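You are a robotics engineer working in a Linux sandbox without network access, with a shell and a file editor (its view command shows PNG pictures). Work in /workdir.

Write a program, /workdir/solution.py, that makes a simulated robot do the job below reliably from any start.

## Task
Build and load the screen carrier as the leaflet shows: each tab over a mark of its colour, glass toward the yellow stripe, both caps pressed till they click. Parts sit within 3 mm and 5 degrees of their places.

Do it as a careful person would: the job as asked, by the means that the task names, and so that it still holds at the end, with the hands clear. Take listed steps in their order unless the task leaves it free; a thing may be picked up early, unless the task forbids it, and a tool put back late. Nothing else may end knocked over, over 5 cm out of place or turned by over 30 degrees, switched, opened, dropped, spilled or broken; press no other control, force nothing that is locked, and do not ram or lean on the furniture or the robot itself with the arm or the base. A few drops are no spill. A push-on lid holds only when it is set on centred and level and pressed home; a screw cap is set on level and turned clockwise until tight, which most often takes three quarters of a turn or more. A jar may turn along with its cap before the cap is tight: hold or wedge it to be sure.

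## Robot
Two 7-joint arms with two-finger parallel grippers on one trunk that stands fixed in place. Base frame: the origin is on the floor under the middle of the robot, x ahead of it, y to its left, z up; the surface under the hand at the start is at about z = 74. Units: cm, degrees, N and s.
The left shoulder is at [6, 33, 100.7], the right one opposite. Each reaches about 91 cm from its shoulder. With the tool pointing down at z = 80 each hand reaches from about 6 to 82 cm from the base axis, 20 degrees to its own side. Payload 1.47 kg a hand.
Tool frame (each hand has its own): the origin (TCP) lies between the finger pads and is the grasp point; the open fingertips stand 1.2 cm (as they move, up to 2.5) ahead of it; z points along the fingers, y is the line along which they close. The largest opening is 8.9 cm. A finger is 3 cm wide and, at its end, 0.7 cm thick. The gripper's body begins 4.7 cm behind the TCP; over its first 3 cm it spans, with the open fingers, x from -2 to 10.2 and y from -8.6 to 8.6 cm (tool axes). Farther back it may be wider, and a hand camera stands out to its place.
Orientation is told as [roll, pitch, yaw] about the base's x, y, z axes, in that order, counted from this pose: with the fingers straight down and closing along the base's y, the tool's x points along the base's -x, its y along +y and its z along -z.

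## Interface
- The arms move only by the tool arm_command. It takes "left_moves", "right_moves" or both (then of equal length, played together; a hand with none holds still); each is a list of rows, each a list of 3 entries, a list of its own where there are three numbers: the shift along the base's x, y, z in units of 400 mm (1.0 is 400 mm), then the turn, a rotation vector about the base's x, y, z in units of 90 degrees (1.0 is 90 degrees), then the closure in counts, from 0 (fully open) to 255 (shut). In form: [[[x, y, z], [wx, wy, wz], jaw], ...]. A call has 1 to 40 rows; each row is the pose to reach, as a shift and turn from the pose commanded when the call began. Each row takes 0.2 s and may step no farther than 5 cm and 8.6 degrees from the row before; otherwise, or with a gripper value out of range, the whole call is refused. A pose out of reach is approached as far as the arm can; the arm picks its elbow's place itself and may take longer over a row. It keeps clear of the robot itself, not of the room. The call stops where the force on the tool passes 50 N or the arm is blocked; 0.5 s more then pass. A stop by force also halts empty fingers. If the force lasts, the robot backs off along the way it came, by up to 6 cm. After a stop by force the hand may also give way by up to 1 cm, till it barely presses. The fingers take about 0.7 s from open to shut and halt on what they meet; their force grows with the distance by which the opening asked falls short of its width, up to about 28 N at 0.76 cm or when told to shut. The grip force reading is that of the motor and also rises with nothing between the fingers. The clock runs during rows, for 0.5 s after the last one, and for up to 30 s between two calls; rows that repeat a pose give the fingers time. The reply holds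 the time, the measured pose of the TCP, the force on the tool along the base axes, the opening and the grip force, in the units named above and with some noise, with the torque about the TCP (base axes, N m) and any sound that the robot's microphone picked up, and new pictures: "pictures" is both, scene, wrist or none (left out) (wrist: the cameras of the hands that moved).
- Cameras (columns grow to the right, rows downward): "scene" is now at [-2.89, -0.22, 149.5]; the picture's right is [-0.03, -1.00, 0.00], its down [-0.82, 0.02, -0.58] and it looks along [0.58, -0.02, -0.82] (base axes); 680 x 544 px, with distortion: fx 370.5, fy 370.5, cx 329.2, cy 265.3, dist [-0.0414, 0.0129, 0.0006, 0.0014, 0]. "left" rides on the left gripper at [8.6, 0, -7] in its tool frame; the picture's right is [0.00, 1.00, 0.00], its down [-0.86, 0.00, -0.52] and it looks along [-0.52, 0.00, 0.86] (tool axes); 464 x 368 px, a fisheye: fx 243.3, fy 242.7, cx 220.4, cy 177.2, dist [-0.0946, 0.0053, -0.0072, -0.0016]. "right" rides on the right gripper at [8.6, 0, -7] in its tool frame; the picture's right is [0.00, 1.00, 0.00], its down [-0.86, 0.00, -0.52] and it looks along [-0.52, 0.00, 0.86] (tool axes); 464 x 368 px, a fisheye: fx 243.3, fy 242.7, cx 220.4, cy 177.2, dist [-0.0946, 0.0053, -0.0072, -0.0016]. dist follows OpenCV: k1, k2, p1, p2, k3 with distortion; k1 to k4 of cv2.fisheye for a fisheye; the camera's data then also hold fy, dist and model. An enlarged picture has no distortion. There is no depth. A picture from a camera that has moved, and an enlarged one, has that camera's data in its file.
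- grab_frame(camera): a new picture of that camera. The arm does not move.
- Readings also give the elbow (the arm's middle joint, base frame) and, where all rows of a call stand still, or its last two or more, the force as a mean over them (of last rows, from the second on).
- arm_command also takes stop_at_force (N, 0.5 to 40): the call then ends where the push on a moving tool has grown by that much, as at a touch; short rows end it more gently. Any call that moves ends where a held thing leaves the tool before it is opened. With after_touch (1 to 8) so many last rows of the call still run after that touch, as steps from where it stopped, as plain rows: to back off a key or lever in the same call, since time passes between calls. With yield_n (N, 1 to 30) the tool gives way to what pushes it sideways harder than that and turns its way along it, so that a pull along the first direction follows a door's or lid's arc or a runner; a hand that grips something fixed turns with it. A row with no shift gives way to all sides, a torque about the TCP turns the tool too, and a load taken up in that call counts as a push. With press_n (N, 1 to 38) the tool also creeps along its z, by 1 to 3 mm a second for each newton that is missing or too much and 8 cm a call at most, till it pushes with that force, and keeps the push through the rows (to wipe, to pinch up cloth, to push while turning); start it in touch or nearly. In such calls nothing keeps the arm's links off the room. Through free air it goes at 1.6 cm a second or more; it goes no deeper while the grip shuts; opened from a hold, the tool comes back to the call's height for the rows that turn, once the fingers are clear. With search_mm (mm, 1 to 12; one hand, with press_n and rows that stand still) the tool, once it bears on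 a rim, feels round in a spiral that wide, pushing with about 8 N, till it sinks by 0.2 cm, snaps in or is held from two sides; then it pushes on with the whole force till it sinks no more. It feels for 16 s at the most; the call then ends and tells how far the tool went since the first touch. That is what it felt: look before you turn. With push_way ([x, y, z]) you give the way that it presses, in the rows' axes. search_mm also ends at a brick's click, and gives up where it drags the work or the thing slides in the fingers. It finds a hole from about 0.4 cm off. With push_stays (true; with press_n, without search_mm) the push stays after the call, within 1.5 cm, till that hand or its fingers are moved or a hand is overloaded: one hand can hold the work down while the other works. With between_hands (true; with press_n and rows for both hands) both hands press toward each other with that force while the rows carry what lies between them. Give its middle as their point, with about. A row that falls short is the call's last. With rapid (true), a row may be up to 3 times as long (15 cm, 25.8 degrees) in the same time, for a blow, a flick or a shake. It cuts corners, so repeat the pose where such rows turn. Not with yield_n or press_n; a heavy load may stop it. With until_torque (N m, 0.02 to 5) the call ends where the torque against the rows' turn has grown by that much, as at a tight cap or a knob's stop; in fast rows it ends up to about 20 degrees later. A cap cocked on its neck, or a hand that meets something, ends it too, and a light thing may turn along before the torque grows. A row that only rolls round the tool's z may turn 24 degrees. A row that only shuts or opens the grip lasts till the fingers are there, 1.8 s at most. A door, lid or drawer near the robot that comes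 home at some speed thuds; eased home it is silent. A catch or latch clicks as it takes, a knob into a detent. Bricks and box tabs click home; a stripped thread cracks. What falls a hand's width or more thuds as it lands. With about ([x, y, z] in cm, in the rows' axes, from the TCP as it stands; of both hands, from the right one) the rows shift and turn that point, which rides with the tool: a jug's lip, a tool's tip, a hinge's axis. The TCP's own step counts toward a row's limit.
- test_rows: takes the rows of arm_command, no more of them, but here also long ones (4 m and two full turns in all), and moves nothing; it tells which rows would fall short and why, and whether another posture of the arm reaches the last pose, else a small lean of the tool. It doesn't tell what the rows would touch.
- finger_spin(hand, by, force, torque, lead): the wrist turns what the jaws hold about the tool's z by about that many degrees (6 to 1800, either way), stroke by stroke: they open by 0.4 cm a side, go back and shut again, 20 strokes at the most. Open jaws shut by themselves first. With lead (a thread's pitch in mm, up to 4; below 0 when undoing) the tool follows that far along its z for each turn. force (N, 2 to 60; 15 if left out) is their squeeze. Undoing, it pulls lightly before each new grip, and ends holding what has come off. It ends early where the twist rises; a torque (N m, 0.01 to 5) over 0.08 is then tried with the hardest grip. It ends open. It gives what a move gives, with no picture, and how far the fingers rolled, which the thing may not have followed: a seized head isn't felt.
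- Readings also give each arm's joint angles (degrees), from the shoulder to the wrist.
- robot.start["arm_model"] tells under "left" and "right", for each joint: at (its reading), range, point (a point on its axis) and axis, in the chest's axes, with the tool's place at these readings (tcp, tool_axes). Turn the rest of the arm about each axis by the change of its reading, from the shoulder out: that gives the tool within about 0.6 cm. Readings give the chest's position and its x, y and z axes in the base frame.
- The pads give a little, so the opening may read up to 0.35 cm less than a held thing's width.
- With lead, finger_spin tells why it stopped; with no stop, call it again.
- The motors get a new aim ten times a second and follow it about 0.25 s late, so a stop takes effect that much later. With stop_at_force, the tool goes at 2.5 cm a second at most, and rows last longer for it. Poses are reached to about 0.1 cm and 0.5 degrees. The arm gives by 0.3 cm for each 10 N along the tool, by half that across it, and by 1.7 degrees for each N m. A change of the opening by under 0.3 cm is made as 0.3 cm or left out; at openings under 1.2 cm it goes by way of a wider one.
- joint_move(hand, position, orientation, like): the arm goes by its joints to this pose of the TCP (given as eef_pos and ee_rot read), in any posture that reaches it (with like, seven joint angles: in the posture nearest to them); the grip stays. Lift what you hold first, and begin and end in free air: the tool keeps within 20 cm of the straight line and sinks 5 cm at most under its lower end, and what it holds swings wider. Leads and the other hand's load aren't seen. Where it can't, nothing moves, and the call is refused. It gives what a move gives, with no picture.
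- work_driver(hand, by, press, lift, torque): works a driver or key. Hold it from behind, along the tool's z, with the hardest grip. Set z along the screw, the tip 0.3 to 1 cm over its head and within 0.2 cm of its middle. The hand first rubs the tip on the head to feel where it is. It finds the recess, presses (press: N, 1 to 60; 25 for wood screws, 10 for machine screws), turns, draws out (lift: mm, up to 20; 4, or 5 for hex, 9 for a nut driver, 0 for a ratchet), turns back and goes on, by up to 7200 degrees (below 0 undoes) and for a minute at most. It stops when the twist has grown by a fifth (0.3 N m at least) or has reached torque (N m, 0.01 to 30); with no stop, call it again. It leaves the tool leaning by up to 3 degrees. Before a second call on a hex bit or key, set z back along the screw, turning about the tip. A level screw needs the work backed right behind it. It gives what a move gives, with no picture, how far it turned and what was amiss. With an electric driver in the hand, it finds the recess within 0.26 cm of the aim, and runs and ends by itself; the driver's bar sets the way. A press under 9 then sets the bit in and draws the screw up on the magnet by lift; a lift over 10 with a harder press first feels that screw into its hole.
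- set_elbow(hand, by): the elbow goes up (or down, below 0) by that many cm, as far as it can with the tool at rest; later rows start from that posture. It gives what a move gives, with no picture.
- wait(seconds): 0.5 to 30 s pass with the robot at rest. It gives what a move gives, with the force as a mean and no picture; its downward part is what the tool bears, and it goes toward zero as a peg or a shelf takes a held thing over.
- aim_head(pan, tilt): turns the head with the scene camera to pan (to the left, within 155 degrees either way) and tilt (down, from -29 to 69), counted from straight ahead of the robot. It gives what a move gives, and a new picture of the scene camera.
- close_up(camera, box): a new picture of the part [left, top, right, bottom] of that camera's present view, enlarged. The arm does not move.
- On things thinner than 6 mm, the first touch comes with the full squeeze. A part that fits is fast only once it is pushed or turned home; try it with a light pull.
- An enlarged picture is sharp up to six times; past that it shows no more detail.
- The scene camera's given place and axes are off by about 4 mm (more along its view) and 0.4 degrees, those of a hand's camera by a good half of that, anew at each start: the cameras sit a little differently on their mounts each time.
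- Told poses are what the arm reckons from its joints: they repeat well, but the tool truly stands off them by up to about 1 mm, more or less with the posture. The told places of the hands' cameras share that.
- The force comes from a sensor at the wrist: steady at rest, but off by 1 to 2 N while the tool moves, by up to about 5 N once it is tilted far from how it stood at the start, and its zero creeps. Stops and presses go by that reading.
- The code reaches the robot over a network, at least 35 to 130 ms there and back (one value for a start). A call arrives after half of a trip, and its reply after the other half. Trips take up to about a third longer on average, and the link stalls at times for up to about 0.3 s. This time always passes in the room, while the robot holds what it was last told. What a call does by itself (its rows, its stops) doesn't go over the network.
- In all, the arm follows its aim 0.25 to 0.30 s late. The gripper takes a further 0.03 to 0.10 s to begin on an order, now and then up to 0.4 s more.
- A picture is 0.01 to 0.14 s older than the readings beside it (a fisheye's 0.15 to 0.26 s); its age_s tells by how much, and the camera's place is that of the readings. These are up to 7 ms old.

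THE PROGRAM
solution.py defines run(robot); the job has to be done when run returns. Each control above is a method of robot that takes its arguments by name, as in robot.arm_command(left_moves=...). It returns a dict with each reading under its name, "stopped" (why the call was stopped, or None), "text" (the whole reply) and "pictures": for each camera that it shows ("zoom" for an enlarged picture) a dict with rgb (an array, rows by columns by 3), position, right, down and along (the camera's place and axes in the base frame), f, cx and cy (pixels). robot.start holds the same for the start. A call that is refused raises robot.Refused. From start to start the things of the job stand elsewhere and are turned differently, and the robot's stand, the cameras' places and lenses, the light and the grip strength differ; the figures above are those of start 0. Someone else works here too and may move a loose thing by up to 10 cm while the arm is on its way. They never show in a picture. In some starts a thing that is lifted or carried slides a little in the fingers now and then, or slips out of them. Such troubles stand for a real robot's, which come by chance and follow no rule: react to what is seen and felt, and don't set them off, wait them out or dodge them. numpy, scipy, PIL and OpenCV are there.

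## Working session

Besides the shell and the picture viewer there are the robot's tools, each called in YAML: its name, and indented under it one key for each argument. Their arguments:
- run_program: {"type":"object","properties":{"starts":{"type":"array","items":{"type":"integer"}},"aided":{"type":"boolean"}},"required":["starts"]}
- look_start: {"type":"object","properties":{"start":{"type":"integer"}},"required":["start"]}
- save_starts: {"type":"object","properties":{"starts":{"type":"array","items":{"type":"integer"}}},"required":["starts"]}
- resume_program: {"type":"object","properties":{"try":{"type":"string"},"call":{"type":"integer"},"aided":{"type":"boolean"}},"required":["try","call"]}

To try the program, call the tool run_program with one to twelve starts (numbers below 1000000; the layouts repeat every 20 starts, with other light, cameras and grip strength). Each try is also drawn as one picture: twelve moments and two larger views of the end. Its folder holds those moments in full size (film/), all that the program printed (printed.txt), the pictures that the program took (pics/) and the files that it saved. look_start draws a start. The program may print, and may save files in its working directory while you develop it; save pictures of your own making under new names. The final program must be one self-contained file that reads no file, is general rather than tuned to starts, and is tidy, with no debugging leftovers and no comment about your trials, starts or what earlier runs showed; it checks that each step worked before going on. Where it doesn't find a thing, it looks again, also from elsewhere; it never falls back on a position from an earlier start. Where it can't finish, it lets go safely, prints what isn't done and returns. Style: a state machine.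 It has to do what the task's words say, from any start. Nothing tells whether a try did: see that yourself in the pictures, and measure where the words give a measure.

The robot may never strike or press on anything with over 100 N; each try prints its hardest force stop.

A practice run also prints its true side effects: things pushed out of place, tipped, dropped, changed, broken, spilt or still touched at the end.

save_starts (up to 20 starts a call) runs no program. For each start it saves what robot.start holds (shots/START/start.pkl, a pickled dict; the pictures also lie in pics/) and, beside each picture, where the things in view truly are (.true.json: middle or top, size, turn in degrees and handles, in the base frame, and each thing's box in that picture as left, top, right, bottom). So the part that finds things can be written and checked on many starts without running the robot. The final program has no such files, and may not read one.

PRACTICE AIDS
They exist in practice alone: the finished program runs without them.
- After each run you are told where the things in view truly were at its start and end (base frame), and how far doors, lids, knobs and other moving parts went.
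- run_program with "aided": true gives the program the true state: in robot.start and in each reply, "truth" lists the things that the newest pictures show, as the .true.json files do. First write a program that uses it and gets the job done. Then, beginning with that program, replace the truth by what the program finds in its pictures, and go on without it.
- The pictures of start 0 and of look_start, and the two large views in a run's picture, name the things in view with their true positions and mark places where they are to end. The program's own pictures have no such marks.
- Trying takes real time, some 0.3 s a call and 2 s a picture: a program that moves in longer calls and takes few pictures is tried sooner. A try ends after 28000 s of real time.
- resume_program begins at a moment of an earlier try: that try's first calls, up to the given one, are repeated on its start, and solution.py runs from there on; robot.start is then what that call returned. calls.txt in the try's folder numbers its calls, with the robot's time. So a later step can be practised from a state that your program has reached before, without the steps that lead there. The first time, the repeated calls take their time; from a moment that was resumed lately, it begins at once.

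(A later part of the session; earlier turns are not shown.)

View /workdir/view/mont0.png

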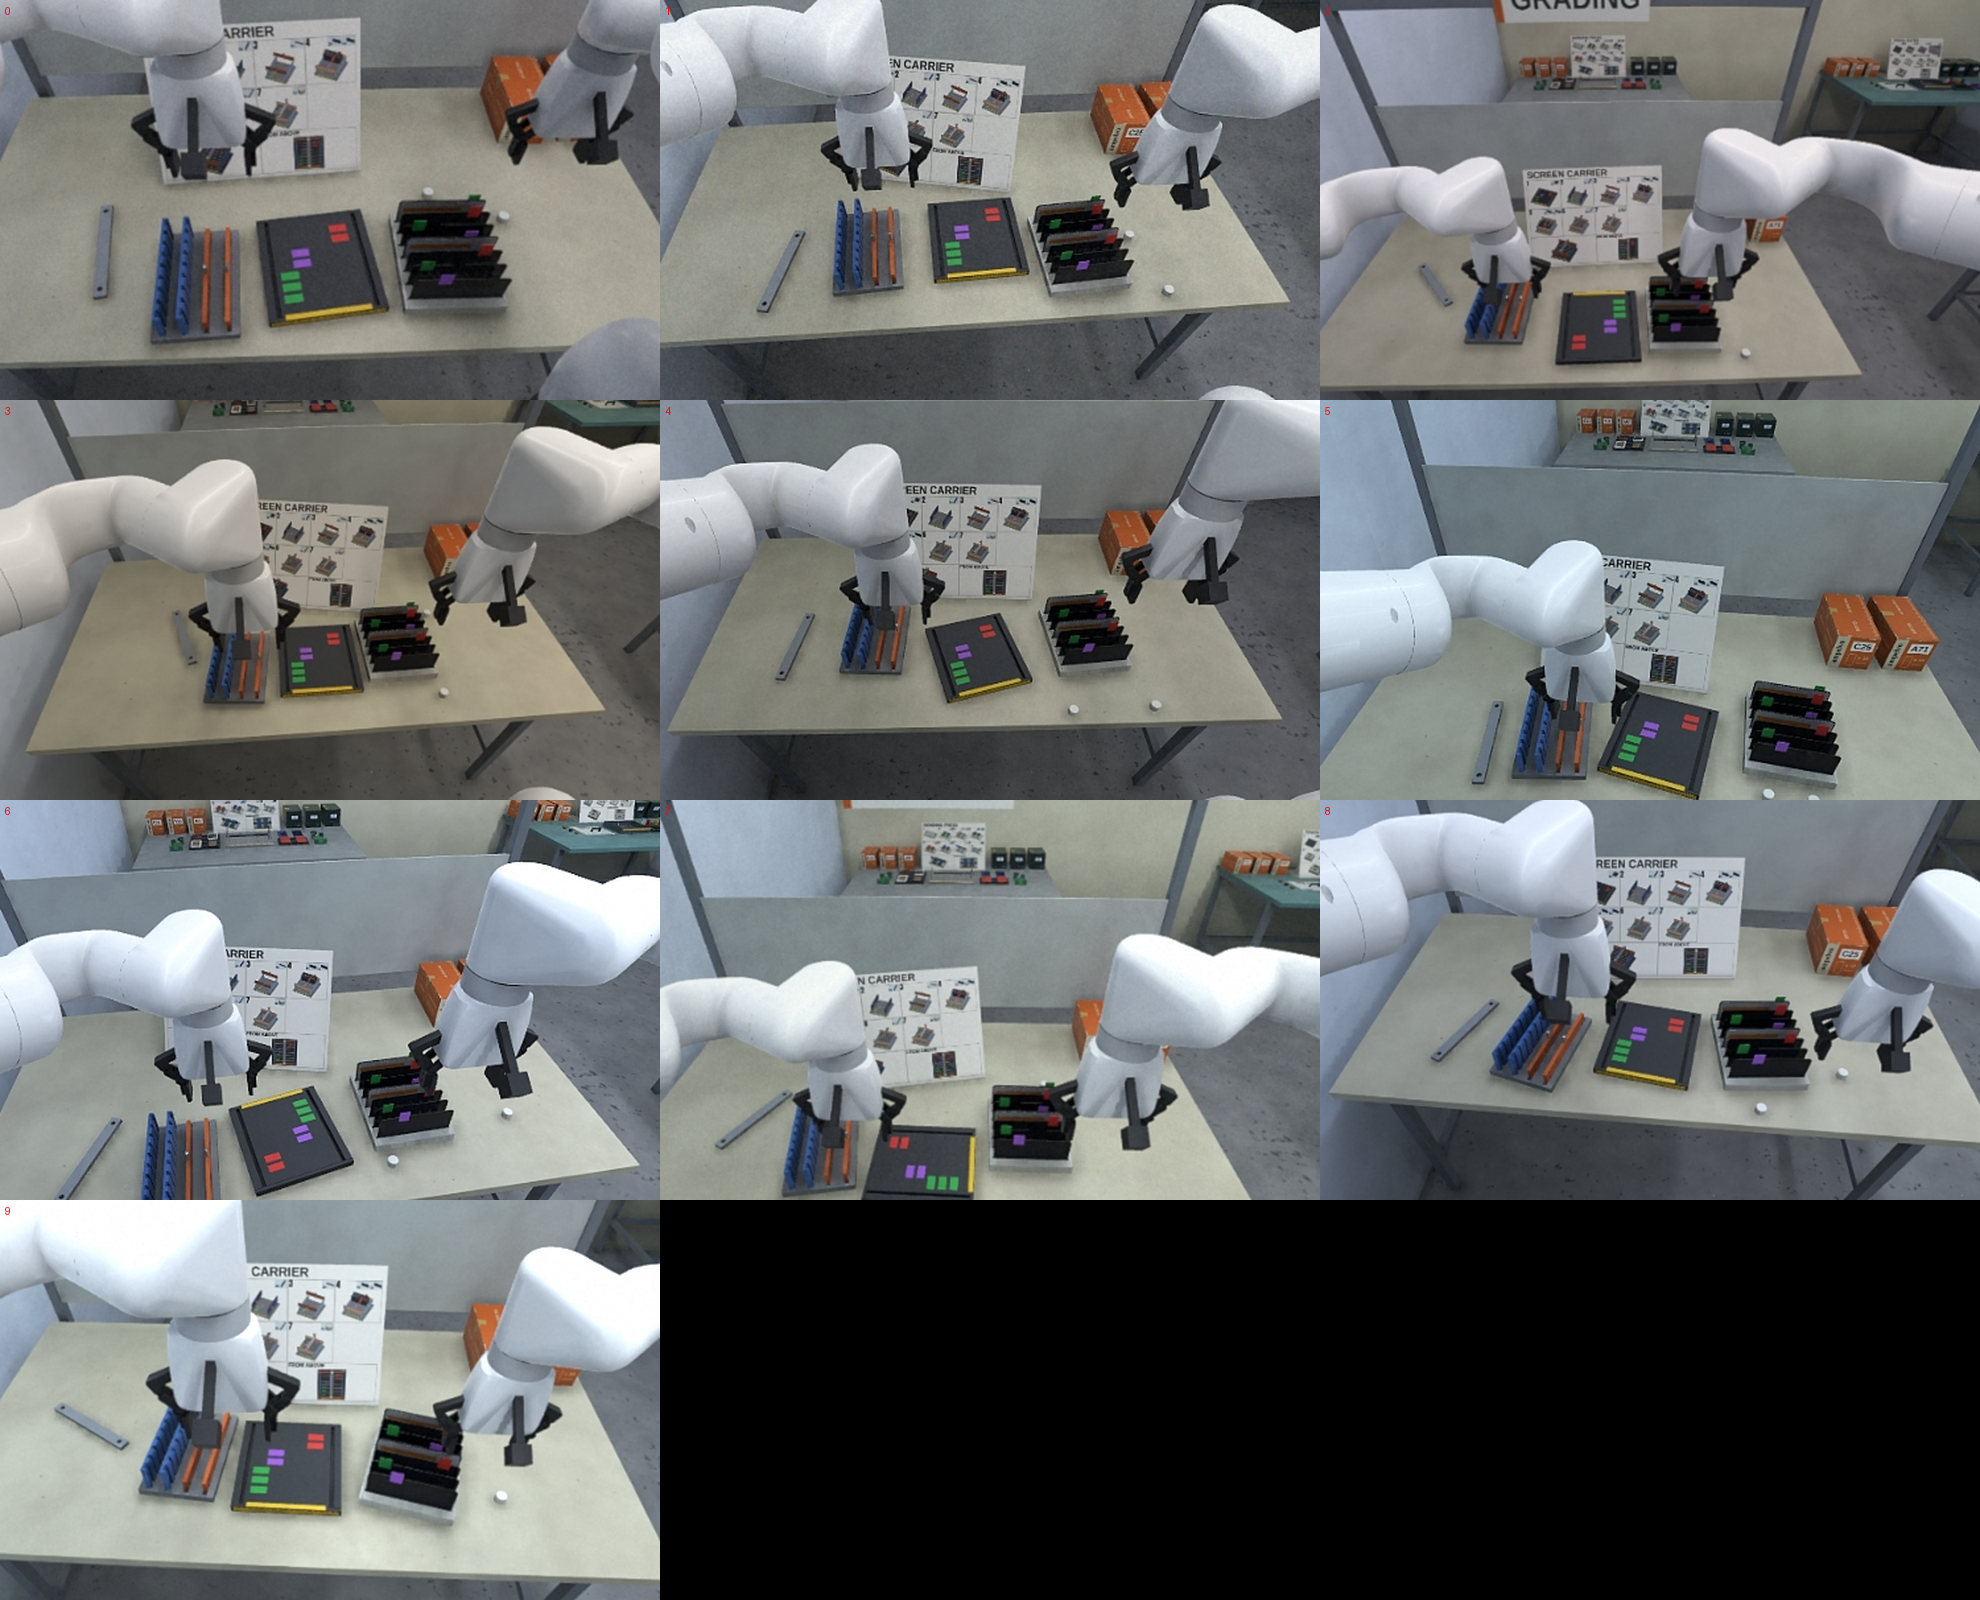

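View /workdir/view/mont1.png

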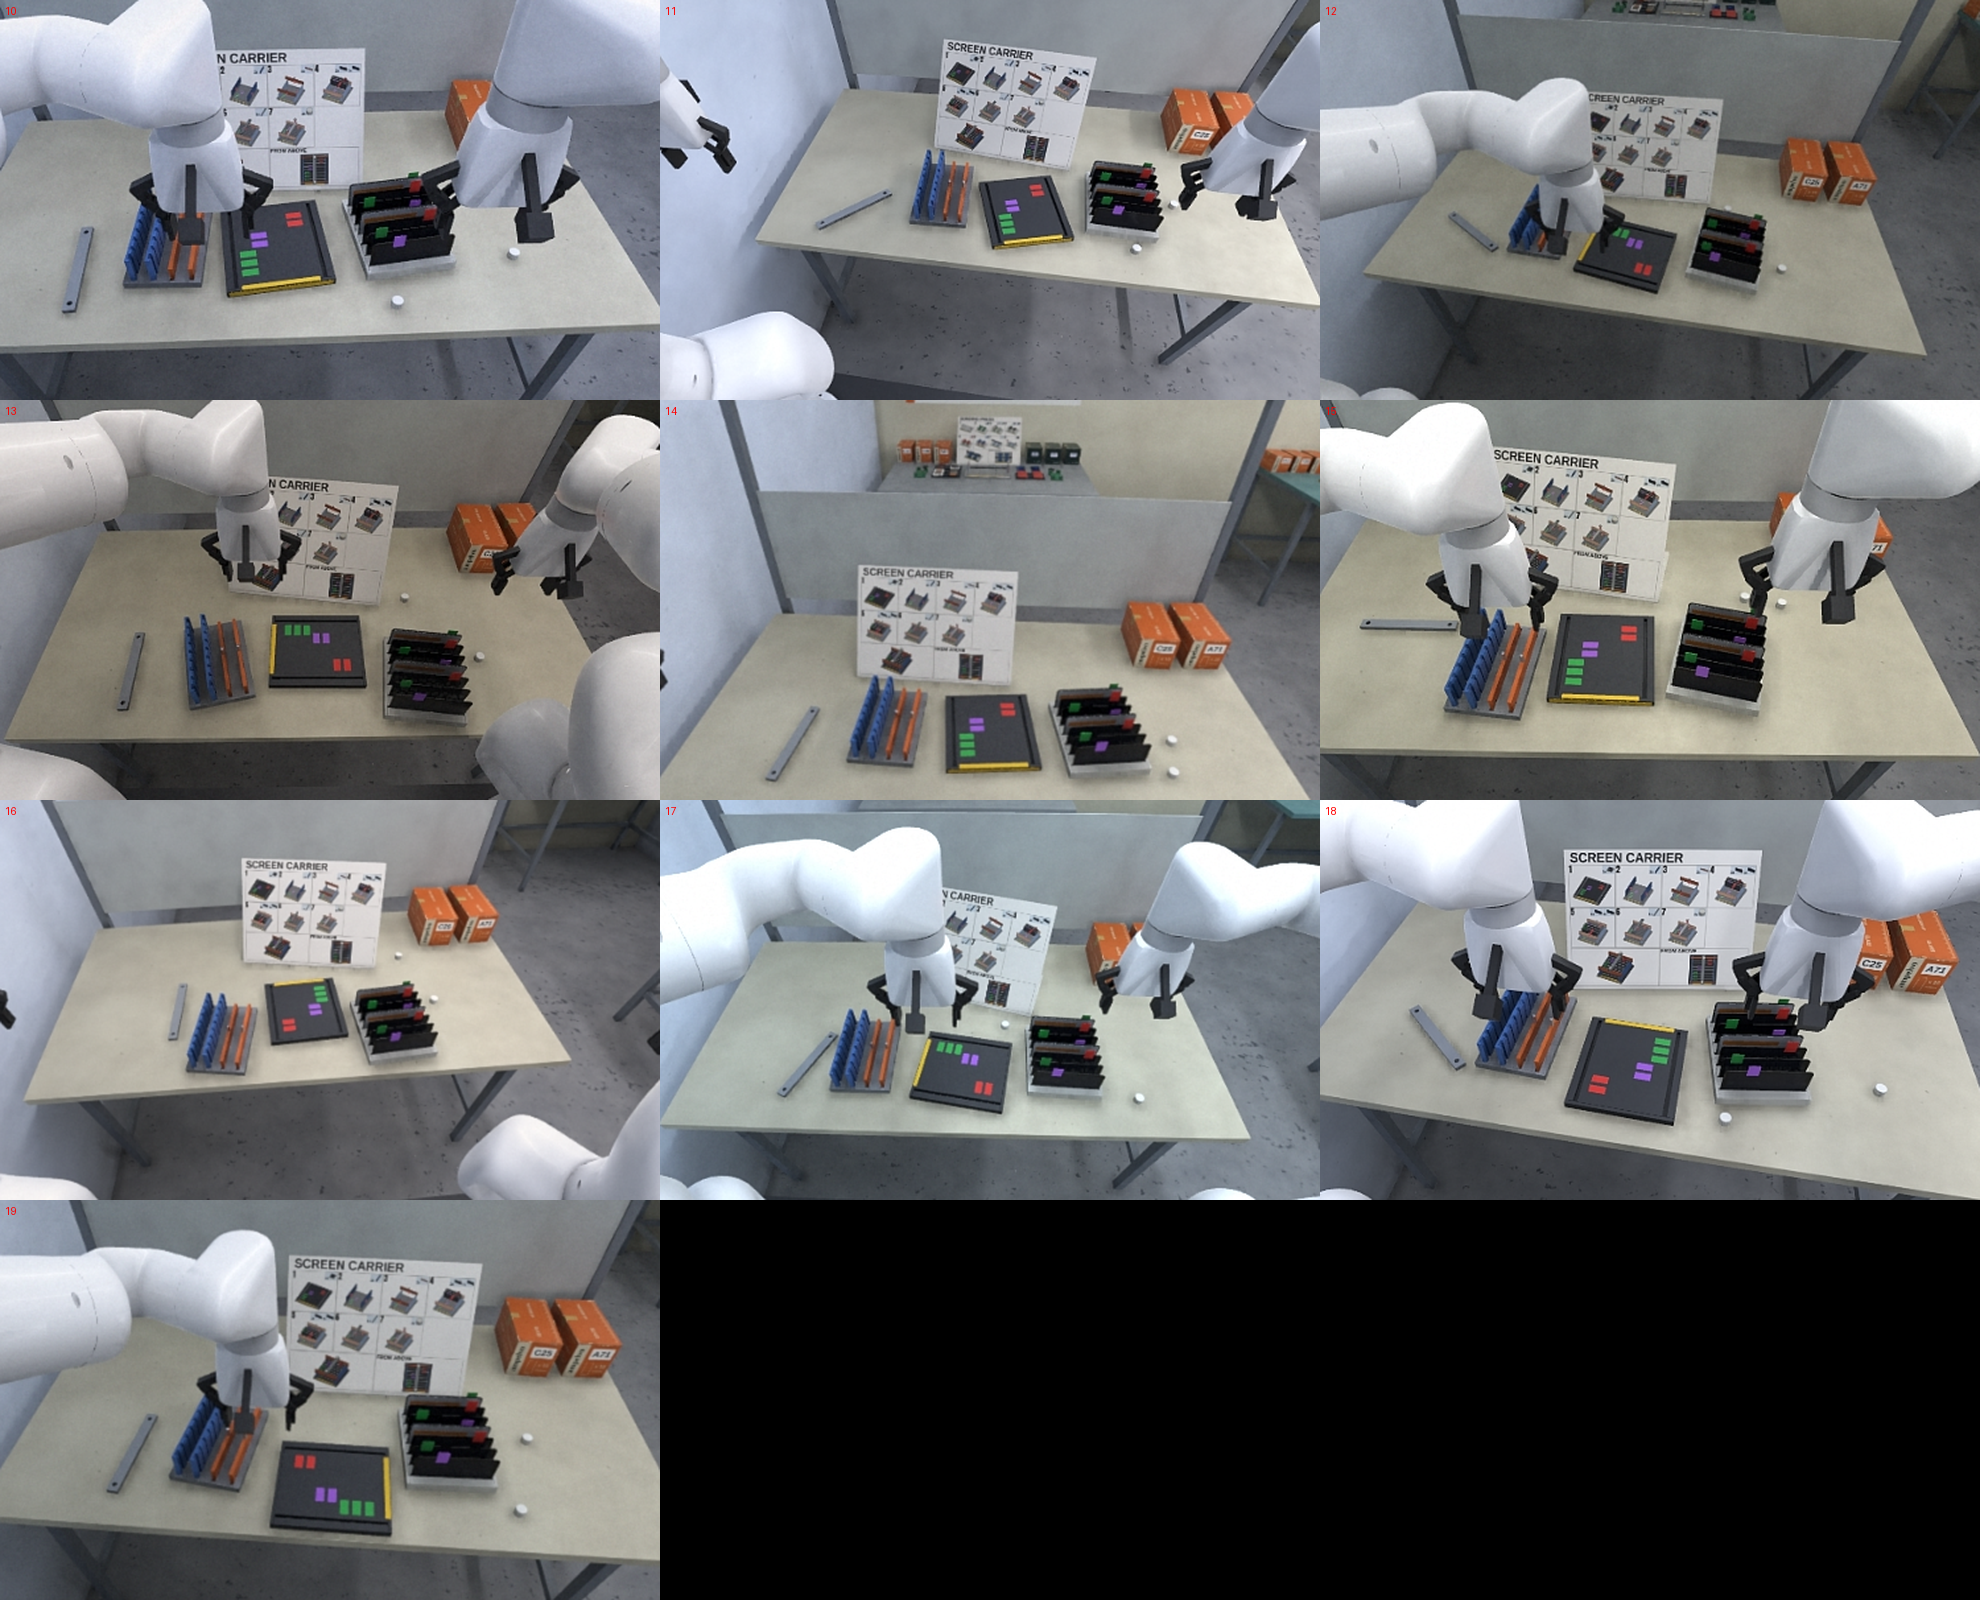

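```bash
cd /workdir; cat > dev/summ.py <<'E'
import json,glob,pickle
for n in range(20):
    T={}
    for c in ['scene','left','right']:
        for x in json.load(open(f'shots/{n}/pics/000_{c}.true.json'))['things']:
            T[(x['name'],tuple(x['centre']))]=x
    s=pickle.load(open(f'shots/{n}/start.pkl','rb'))
    out=f"{n:2d} "
    for x in T.values():
        nm=x['name']
        if 'tabbed' in nm or 'ribbed' in nm or 'notched' in nm: continue
        out+=f"| {nm.split()[-2][:4]}{nm.split()[-1][:4]} {x['centre'][0]:.0f},{x['centre'][1]:.0f},{x['centre'][2]} {x['yaw']:.0f} "
    print(out)
    sc=sorted([x for x in T.values() if 'tabbed' in x['name']],key=lambda x:x['centre'][0])
    print('      ',[(x['name'][0],int(x['yaw'])) for x in sc], [(x['name'][0],int(x['yaw'])) for x in T.values() if 'ribbed' in x['name'] or 'notched' in x['name']], s['left_eef_pos'],s['left_ee_rot'],s['right_eef_pos'],s['right_ee_rot'])
E
python dev/summ.py
cat > solution.py <<'E'
import numpy as np, pickle
from PIL import Image
def run(robot):
    s=robot.start
    print(s.keys())
    for t in s.get('truth',[]): print(t)
    r=robot.aim_head(pan=5,tilt=45)
    print(r['text'])
    print({k:v for k,v in r.items() if k not in('text','pictures','truth')})
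    for b in [[230,150,430,310],[230,170,340,260],[320,170,430,260],[230,230,340,320],[320,230,430,320]]:
        r=robot.close_up(camera='scene',box=b)
        print(r['text'])
        for c,p in r['pictures'].items(): print(c,{a:(b if a!='rgb' else b.shape) for a,b in p.items()})
E
```

```text
 0 | carrbase 50,-5,74.8 -83 | keepbar 55,36,74.5 98 | lockcap 60,-43,74.8 -136 | lockcap 66,-29,74.8 134 | screhold 49,-29,75.1 -91 
       [('p', -91), ('g', -91), ('r', -91), ('p', 89), ('g', -91), ('r', -91), ('g', 89)] [('r', -87), ('n', 3), ('r', -87), ('n', 3)] [45.22, 9.91, 104.74] [0.0, 0.0, 0.0] [49.51, -37.68, 101.46] [0.0, 0.0, 0.0]
 1 | carrbase 59,-8,74.8 -88 | keepbar 53,36,74.5 -102 | lockcap 41,-48,74.8 167 | lockcap 57,-45,74.8 -163 | screhold 53,-31,75.1 -87 
       [('p', -87), ('g', -87), ('r', -87), ('p', 93), ('g', -87), ('r', -87), ('g', 93)] [('r', -86), ('n', 4), ('r', -86), ('n', 4)] [50.17, 8.73, 102.24] [0.0, 0.0, 0.1] [43.72, -35.05, 101.78] [0.0, 0.0, 0.1]
 2 | carrbase 58,4,74.8 91 | keepbar 75,54,74.5 -49 | lockcap 48,-33,74.8 -67 | lockcap 77,-18,74.8 41 | panehold 64,31,74.7 -92 
       [('p', -91), ('g', -91), ('r', -91), ('p', 89), ('g', -91), ('r', -91), ('g', 89)] [('r', -92), ('n', -2), ('r', -92), ('n', -2)] [49.28, 20.59, 97.95] [0.0, 0.0, 0.1] [43.26, -16.33, 104.5] [0.0, 0.0, 0.1]
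 3 | carrbase 58,-10,74.8 -90 | keepbar 70,28,74.5 110 | lockcap 73,-44,74.8 -30 | lockcap 45,-40,74.8 100 | panehold 57,11,74.7 -95 
       [('p', -89), ('g', -89), ('r', -89), ('p', 91), ('g', -89), ('r', -89), ('g', 91)] [('r', -95), ('n', -5), ('r', -95), ('n', -5)] [38.88, 4.57, 104.78] [-0.1, -0.1, -0.1] [40.31, -33.11, 106.99] [0.0, -0.1, 0.1]
 4 | carrbase 56,-5,74.8 -75 | keepbar 61,41,74.5 -97 | lockcap 41,-46,74.8 116 | lockcap 40,-26,74.8 18 | panehold 63,20,74.7 -93 
       [('p', -85), ('g', -85), ('r', -85), ('p', 95), ('g', -85), ('r', -85), ('g', 95)] [('r', -93), ('n', -3), ('r', -93), ('n', -3)] [45.17, 10.07, 100.95] [0.0, 0.0, 0.0] [41.74, -32.99, 108.88] [-0.1, -0.1, 0.0]
 5 | carrbase 59,-1,74.8 -103 | keepbar 55,36,74.5 97 | lockcap 47,-22,74.8 23 | lockcap 46,-31,74.8 -77 | panehold 58,22,74.7 -85 
       [('p', -97), ('g', -97), ('r', -97), ('p', 83), ('g', -97), ('r', -97), ('g', 83)] [('r', -85), ('n', 5), ('r', -85), ('n', 5)] [44.72, 11.74, 98.29] [0.0, 0.0, 0.1] [30.11, -64.96, 103.1] [0.0, 0.0, 0.0]
 6 | carrbase 55,-7,74.8 102 | keepbar 55,36,74.5 68 | lockcap 54,-58,74.8 -48 | lockcap 45,-28,74.8 120 | panehold 50,16,74.7 -88 
       [('p', -88), ('g', -88), ('r', -88), ('p', 92), ('g', -88), ('r', -88), ('g', 92)] [('r', -88), ('n', 2), ('r', -88), ('n', 2)] [46.03, 4.54, 101.61] [0.0, 0.0, 0.0] [35.78, -29.33, 108.9] [0.0, -0.1, 0.1]
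 7 | carrbase 60,9,74.8 -2 | keepbar 74,52,74.5 61 | lockcap 80,-29,74.8 -55 | panehold 64,32,74.7 -81 | screhold 70,-15,75.1 -91 
       [('p', -91), ('g', -91), ('r', -91), ('p', 89), ('g', -91), ('r', -91), ('g', 89)] [('r', -81), ('n', 9), ('r', -81), ('n', 9)] [46.49, 17.52, 100.24] [0.1, 0.0, 0.0] [41.87, -19.72, 106.09] [0.1, -0.1, 0.1]
 8 | carrbase 67,1,74.8 -99 | keepbar 68,45,74.5 67 | lockcap 61,-42,74.8 20 | lockcap 50,-22,74.8 -123 | screhold 67,-23,75.1 -84 
       [('p', -84), ('g', -84), ('r', -84), ('p', 96), ('g', -84), ('r', -84), ('g', 96)] [('r', -105), ('n', -15), ('r', -105), ('n', -15)] [44.67, 12.18, 105.18] [0.0, 0.0, 0.0] [45.88, -30.67, 98.93] [0.0, 0.0, 0.1]
 9 | carrbase 59,5,74.8 -91 | keepbar 69,50,74.5 -31 | lockcap 72,-37,74.8 -57 | lockcap 53,-36,74.8 26 | screhold 59,-20,75.1 -104 
       [('p', -104), ('g', -104), ('r', -104), ('p', 76), ('g', -104), ('r', -104), ('g', 76)] [('r', -95), ('n', -5), ('r', -95), ('n', -5)] [37.7, 10.65, 108.38] [0.0, 0.0, 0.0] [44.61, -24.3, 99.01] [0.0, 0.0, 0.0]
10 | carrbase 69,3,74.8 -83 | keepbar 65,42,74.5 95 | lockcap 53,-20,74.8 -131 | lockcap 64,-46,74.8 26 | panehold 70,24,74.7 -91 
       [('p', -82), ('g', -82), ('r', -82), ('p', 98), ('g', -82), ('r', -82), ('g', 98)] [('r', -91), ('n', -1), ('r', -91), ('n', -1)] [45.17, 10.0, 103.83] [0.0, 0.0, 0.0] [39.87, -23.46, 108.3] [0.0, 0.0, 0.1]
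11 | carrbase 66,-4,74.8 -74 | keepbar 60,42,74.5 -137 | lockcap 73,-45,74.8 -8 | lockcap 56,-33,74.8 32 | screhold 71,-30,75.1 -92 
       [('p', -92), ('g', -92), ('r', -92), ('p', 88), ('g', -92), ('r', -92), ('g', 88)] [('r', -88), ('n', 2), ('r', -88), ('n', 2)] [39.9, 54.33, 107.57] [0.0, 0.0, 0.0] [46.39, -34.69, 102.85] [0.1, 0.0, -0.1]
12 | carrbase 65,12,74.8 171 | keepbar 66,57,74.5 -31 | lockcap 88,-16,74.8 68 | lockcap 66,-29,74.8 106 | panehold 71,36,74.7 -92 
       [('p', -99), ('g', -99), ('r', -99), ('p', 81), ('g', -99), ('r', -99), ('g', 81)] [('r', -92), ('n', -2), ('r', -92), ('n', -2)] [42.96, 17.19, 101.38] [0.0, 0.0, 0.1] [45.12, -66.74, 99.83] [0.0, -0.1, 0.0]
13 | carrbase 49,-5,74.8 179 | keepbar 44,40,74.5 -87 | lockcap 66,-30,74.8 -114 | lockcap 46,-45,74.8 -86 | screhold 40,-29,75.1 -98 
       [('p', -98), ('g', -98), ('r', -98), ('p', 82), ('g', -98), ('r', -98), ('g', 82)] [('r', -77), ('n', 13), ('r', -77), ('n', 13)] [48.54, 7.69, 101.55] [0.0, 0.0, 0.1] [45.42, -42.49, 100.48] [-0.1, 0.0, 0.1]
14 | carrbase 66,-2,74.8 -85 | keepbar 60,43,74.5 -98 | lockcap 65,-45,74.8 -76 | lockcap 56,-42,74.8 50 
       [('p', -83), ('g', -83), ('r', -83), ('p', 97), ('g', -83), ('r', -83), ('g', 97)] [('r', -91), ('n', -1), ('r', -91), ('n', -1)] [48.81, 61.85, 102.47] [0.0, 0.0, 0.0] [30.71, -64.57, 103.47] [0.1, 0.0, 0.0]
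15 | carrbase 59,5,74.8 -92 | keepbar 67,49,74.5 -1 | lockcap 77,-27,74.8 138 | lockcap 75,-35,74.8 163 | panehold 55,27,74.7 -96 
       [('p', -103), ('g', -103), ('r', -103), ('p', 77), ('g', -103), ('r', -103), ('g', 77)] [('r', -96), ('n', -6), ('r', -96), ('n', -6)] [42.68, 17.78, 102.82] [0.0, 0.1, 0.0] [40.93, -21.61, 107.94] [0.0, 0.0, 0.0]
16 | carrbase 70,-7,74.8 93 | keepbar 74,30,74.5 89 | lockcap 71,-45,74.8 162 | lockcap 92,-39,74.8 37 
       [('p', -86), ('g', -86), ('r', -86), ('p', 94), ('g', -86), ('r', -86), ('g', 94)] [('r', -99), ('n', -9), ('r', -99), ('n', -9)] [50.44, 59.26, 98.03] [0.0, 0.0, 0.0] [28.76, -65.97, 104.69] [0.0, 0.0, 0.0]
17 | carrbase 49,2,74.8 171 | keepbar 50,43,74.5 -113 | lockcap 64,-9,74.8 -155 | lockcap 41,-41,74.8 132 | screhold 52,-23,75.1 -93 
       [('p', -93), ('g', -93), ('r', -93), ('p', 87), ('g', -93), ('r', -93), ('g', 87)] [('r', -90), ('n', 0), ('r', -90), ('n', 0)] [38.36, 7.87, 105.99] [0.0, 0.0, 0.0] [45.93, -30.02, 101.85] [0.1, 0.1, -0.1]
18 | carrbase 54,10,74.8 88 | keepbar 55,52,74.5 141 | lockcap 45,-10,74.8 -151 | lockcap 57,-39,74.8 140 | screhold 60,-15,75.1 -81 
       [('p', -81), ('g', -81), ('r', -81), ('p', 99), ('g', -81), ('r', -81), ('g', 99)] [('r', -93), ('n', -3), ('r', -93), ('n', -3)] [40.25, 22.86, 104.08] [0.0, 0.0, 0.0] [44.41, -12.85, 104.58] [0.0, 0.1, 0.1]
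19 | carrbase 54,-1,74.8 0 | keepbar 60,42,74.5 84 | lockcap 70,-43,74.8 -49 | lockcap 50,-37,74.8 39 | panehold 63,24,74.7 -98 
       [('p', -89), ('g', -89), ('r', -89), ('p', 91), ('g', -89), ('r', -89), ('g', 91)] [('r', -98), ('n', -8), ('r', -98), ('n', -8)] [48.77, 11.67, 98.2] [-0.1, -0.1, 0.0] [31.41, -63.93, 101.78] [0.1, 0.1, 0.0]
```

run_program:
  starts: [14]
  aided: true

```text
start 14: the program ran to its end; ended at 1 s after 6 calls; force stops 0; side effects: none; picture: runs/003_start14/film.png
truly, at the start (base frame, cm): carrier base middle [65.8, -2.2, 74.8], turned -85.0 degrees; ribbed side panel middle [66.2, 27.2, 77.8], turned -91.0 degrees; notched cross rail middle [66.0, 19.9, 77.3], turned -1.0 degrees; ribbed side panel middle [66.1, 23.4, 77.8], turned -91.0 degrees; notched cross rail middle [65.9, 16.1, 77.3], turned -1.0 degrees; keeper bar middle [59.9, 43.4, 74.5], turned -98.0 degrees; green-tabbed screen middle [68.2, -26.8, 78.9], turned -83.0 degrees; green-tabbed screen middle [59.6, -27.9, 78.9], turned -83.0 degrees; green-tabbed screen middle [74.0, -26.2, 78.9], turned 97.0 degrees; purple-tabbed screen middle [56.7, -28.2, 79.0], turned -83.0 degrees; purple-tabbed screen middle [65.3, -27.2, 79.0], turned 97.0 degrees; red-tabbed screen middle [62.5, -27.5, 79.1], turned -83.0 degrees; red-tabbed screen middle [71.1, -26.5, 79.1], turned -83.0 degrees; locking cap middle [64.8, -44.7, 74.8], turned -76.0 degrees; locking cap middle [55.7, -42.3, 74.8], turned 50.0 degrees
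truly, at the end (base frame, cm): carrier base middle [65.8, -2.2, 74.8], turned -85.0 degrees; ribbed side panel middle [66.2, 27.2, 77.8], turned -91.0 degrees; notched cross rail middle [66.0, 19.9, 77.3], turned -1.0 degrees; ribbed side panel middle [66.1, 23.4, 77.8], turned -91.0 degrees; notched cross rail middle [65.9, 16.1, 77.3], turned -1.0 degrees; keeper bar middle [59.9, 43.4, 74.5], turned -98.0 degrees; green-tabbed screen middle [68.2, -26.8, 78.9], turned -83.0 degrees; green-tabbed screen middle [59.6, -27.9, 78.9], turned -83.0 degrees; green-tabbed screen middle [74.0, -26.2, 78.9], turned 97.0 degrees; purple-tabbed screen middle [56.7, -28.2, 79.0], turned -83.0 degrees; purple-tabbed screen middle [65.3, -27.2, 79.0], turned 97.0 degrees; red-tabbed screen middle [62.5, -27.5, 79.1], turned -83.0 degrees; red-tabbed screen middle [71.1, -26.5, 79.1], turned -83.0 degrees; locking cap middle [64.8, -44.7, 74.8], turned -76.0 degrees; locking cap middle [55.7, -42.3, 74.8], turned 50.0 degrees
.3, 121.3, -7.0, 74.2, 134.3]
right_elbow: [1.6, -33.39, 130.09]
chest position: [-0.0, -0.01, 100.69]
chest axes: [[1.0, 0.0, 0.0], [0.0, 1.0, 0.0], [0.0, 0.0, 1.0]]
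head pan, tilt: [5.1, 44.9]
{'stopped': None, 'time': 1.1, 'left_eef_pos': [48.82, 61.83, 102.47], 'left_ee_rot': [0.0, 0.0, 0.0], 'left_wrist_force': [0.0, 0.0, -0.1], 'left_moment': [0.0, 0.0, 0.0], 'left_opening': 8.88, 'left_grasp_force': 0.0, 'left_joint angles': [-6.3, 8.4, -29.9, 98.6, 4.3, 74.2, 142.9], 'left_elbow': [14.39, 36.6, 128.99], 'right_eef_pos': [30.71, -64.57, 103.47], 'right_ee_rot': [0.1, 0.0, 0.0], 'right_wrist_force': [0.0, 0.2, 0.0], 'right_moment': [-0.03, 0.0, 0.0], 'right_opening': 8.88, 'right_grasp_force': 0.1, 'right_joint angles': [-24.2, -16.7, -24.3, 121.3, -7.0, 74.2, 134.3], 'right_elbow': [1.6, -33.39, 130.09], 'chest position': [-0.0, -0.01, 100.69], 'chest axes': [[1.0, 0.0, 0.0], [0.0, 1.0, 0.0], [0.0, 0.0, 1.0]], 'head pan, tilt': [5.1, 44.9]}
3.37 times; it has an f, cx and cy of its own
zoom {'position': array([ -2.01,   0.73, 150.83]), 'right': array([ 0.0884, -0.9961,  0.    ]), 'down': array([-0.7034, -0.0624, -0.7081]), 'along': array([ 0.7053,  0.0626, -0.7061]), 'f': 1086.2, 'cx': 337.9, 'cy': 393.1, 'age_s': 0.104, 'rgb': (545, 680, 3)}
6.00 times; it has an f, cx and cy of its own
zoom {'position': array([ -2.01,   0.73, 150.83]), 'right': array([ 0.0884, -0.9961,  0.    ]), 'down': array([-0.7034, -0.0624, -0.7081]), 'along': array([ 0.7053,  0.0626, -0.7062]), 'f': 1935.1, 'cx': 608.1, 'cy': 577.3, 'age_s': 0.121, 'rgb': (545, 680, 3)}
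6.01 times; it has an f, cx and cy of its own
zoom {'position': array([ -2.01,   0.73, 150.83]), 'right': array([ 0.0884, -0.9961,  0.    ]), 'down': array([-0.7034, -0.0624, -0.708 ]), 'along': array([ 0.7053,  0.0626, -0.7062]), 'f': 1938.8, 'cx': 62.8, 'cy': 577.3, 'age_s': 0.104, 'rgb': (545, 680, 3)}
6.03 times; it has an f, cx and cy of its own
zoom {'position': array([ -2.01,   0.73, 150.83]), 'right': array([ 0.0884, -0.9961,  0.    ]), 'down': array([-0.7034, -0.0624, -0.708 ]), 'along': array([ 0.7053,  0.0626, -0.7062]), 'f': 1942.5, 'cx': 608.1, 'cy': 213.7, 'age_s': 0.121, 'rgb': (545, 680, 3)}
6.04 times; it has an f, cx and cy of its own
zoom {'position': array([ -2.01,   0.73, 150.83]), 'right': array([ 0.0884, -0.9961,  0.    ]), 'down': array([-0.7034, -0.0624, -0.708 ]), 'along': array([ 0.7053,  0.0626, -0.7062]), 'f': 1946.2, 'cx': 62.3, 'cy': 214.1, 'age_s': 0.104, 'rgb': (545, 680, 3)}
```

```bash
cd /workdir; ls -R runs/003_start14; head -c 2500 runs/003_start14/printed.txt; cat runs/003_start14/calls.txt
```

```text
runs/003_start14:
calls.txt
film
film.png
pics
printed.txt
solution.py

runs/003_start14/film:
00_0s.png
01_0s.png
02_0s.png
03_1s.png
04_1s.png
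05_1s.png
06_1s.png
07_1s.png
08_1s.png
09_1s.png
10_1s.png
11_1s.png

runs/003_start14/pics:
000_left.json
000_left.png
000_right.json
000_right.png
000_scene.json
000_scene.png
001_scene.json
001_scene.png
002_zoom.json
002_zoom.png
003_zoom.json
003_zoom.png
004_zoom.json
004_zoom.png
005_zoom.json
005_zoom.png
006_zoom.json
006_zoom.png
dict_keys(['stopped', 'text', 'time', 'left_eef_pos', 'left_ee_rot', 'left_wrist_force', 'left_moment', 'left_opening', 'left_grasp_force', 'left_joint angles', 'left_elbow', 'right_eef_pos', 'right_ee_rot', 'right_wrist_force', 'right_moment', 'right_opening', 'right_grasp_force', 'right_joint angles', 'right_elbow', 'chest position', 'chest axes', 'head pan, tilt', 'truth', 'pictures', 'arm_model'])
{'name': 'carrier base', 'centre': [65.8, -2.2, 74.8], 'size': [21.0, 22.8, 1.6], 'yaw': -85.0, 'tilt': 0, 'foot_top_z': [74.0, 75.6]}
{'name': 'ribbed side panel', 'centre': [66.2, 27.2, 77.8], 'size': [1.1, 21.2, 6.6], 'yaw': -91.0, 'tilt': 1, 'foot_top_z': [74.5, 81.1]}
{'name': 'notched cross rail', 'centre': [66.0, 19.9, 77.3], 'size': [20.0, 0.8, 5.6], 'yaw': -1.0, 'tilt': 0, 'foot_top_z': [74.5, 80.0]}
{'name': 'ribbed side panel', 'centre': [66.1, 23.4, 77.8], 'size': [1.1, 21.2, 6.6], 'yaw': -91.0, 'tilt': 1, 'foot_top_z': [74.5, 81.1]}
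{'name': 'notched cross rail', 'centre': [65.9, 16.1, 77.3], 'size': [20.0, 0.8, 5.6], 'yaw': -1.0, 'tilt': 0, 'foot_top_z': [74.5, 80.0]}
{'name': 'keeper bar', 'centre': [59.9, 43.4, 74.5], 'size': [2.4, 22.0, 1.0], 'yaw': -98.0, 'tilt': 0, 'foot_top_z': [74.0, 75.0]}
{'name': 'green-tabbed screen', 'centre': [68.2, -26.8, 78.9], 'size': [16.4, 0.3, 8.7], 'yaw': -83.0, 'tilt': 0, 'foot_top_z': [74.6, 83.3]}
{'name': 'green-tabbed screen', 'centre': [59.6, -27.9, 78.9], 'size': [16.4, 0.3, 8.7], 'yaw': -83.0, 'tilt': 0, 'foot_top_z': [74.6, 83.3]}
{'name': 'green-tabbed screen', 'centre': [74.0, -26.2, 78.9], 'size': [16.4, 0.3, 8.7], 'yaw': 97.0, 'tilt': 0, 'foot_top_z': [74.6, 83.3]}
{'name': 'purple-tabbed screen', 'centre': [56.7, -28.2, 79.0], 'size': [16.4, 0.3, 8.9], 'yaw': -83.0, 'tilt': 0, 'foot_top_z': [74.6, 83.5]}
{'name': 'purple-tabbed screen', 'centre': [65.3, -27.2, 79.0], 'size': [16.4, 0.3, 8.9], 'yaw': 97.0, 'tilt': 0, 'foot_top_z': [74.6, 83.5]}
{'name': 'red-tabbed screen', 'centre': [62.5, -27.5, 79.1], 'size': [16.4, 0.3, 9.1], 'yaw': -83.0, 'tilt': 0, 'foot_top_z': [74.6, 83.7]}
{'name': 'red-tabbed screen', 'centre': [71.1, -26.5, 79.1], 'size': [16.4, 0.3, 9.1], 'yaw': -83.0, 'tilt': 0, 'foot_top_z': [74.6, 83.7]}
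{'name': 'locking cap', 'centre': [64.8, -44.7, 74.8], 'size': [2.2, 2.2, 1.7], 'yaw': -76.0, 'tilt': 0, 'foot_top_z': [74.0, 75.7]}
{'name': 'locking cap', 'centre': [55.7, -42.3, 74.8], 'size': [2.2, 2.2, 1.7], 'yaw': 50.0, 'tilt': 0, 'foot_top_z': [74.0, 75.7]}
time: 1.1
left_ee1 1.1 s aim_head
2 1.2 s close_up
3 1.2 s close_up
4 1.3 s close_up
5 1.3 s close_up
6 1.4 s close_up
```

View /workdir/runs/003_start14/pics/002_zoom.png

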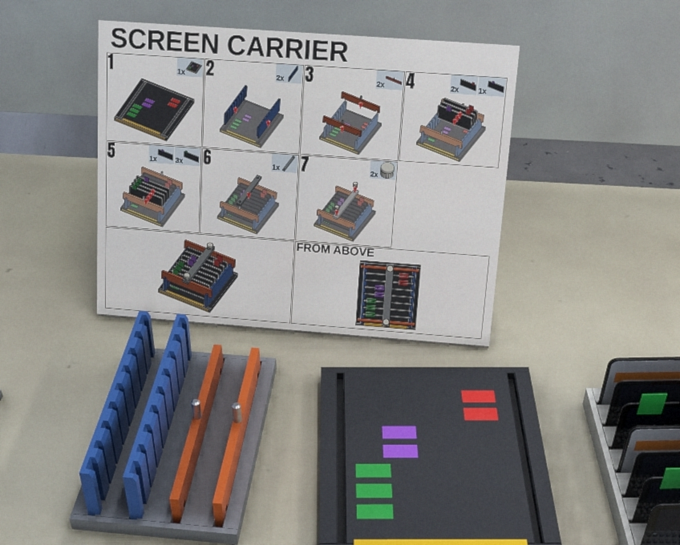

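View /workdir/runs/003_start14/film.png

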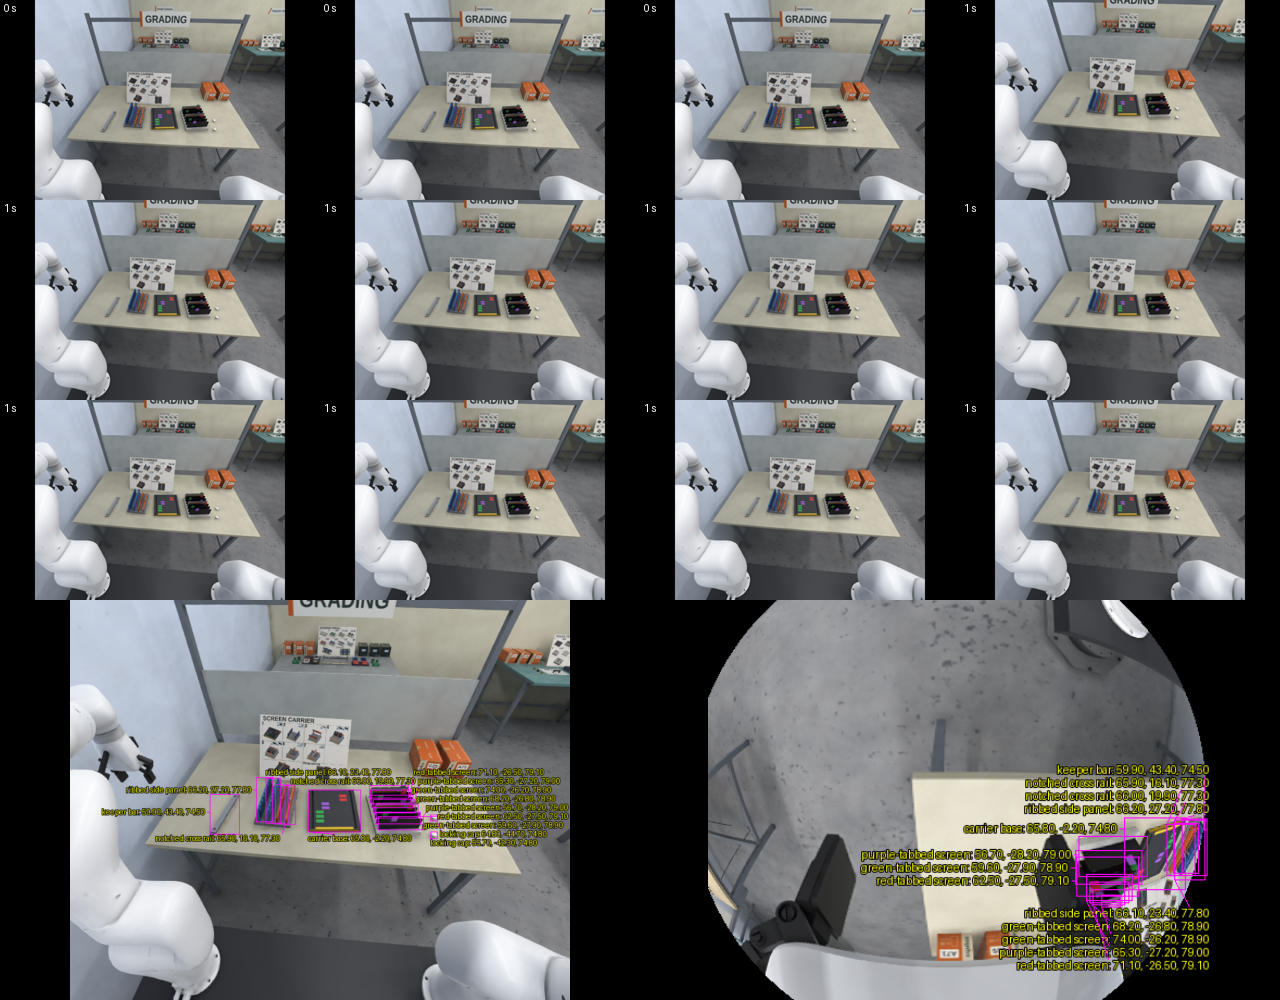

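```bash
cd /workdir; python -c "
from PIL import Image
W=Image.new('RGB',(1360*3//2,1090*3//2))
for i,n in enumerate([3,4,5,6]):
    W.paste(Image.open(f'runs/003_start14/pics/00{n}_zoom.png').resize((1020,817),Image.LANCZOS),((i%2)*1020,(i//2)*817))
W.save('view/a.png')"
```

```text
(no output)
```

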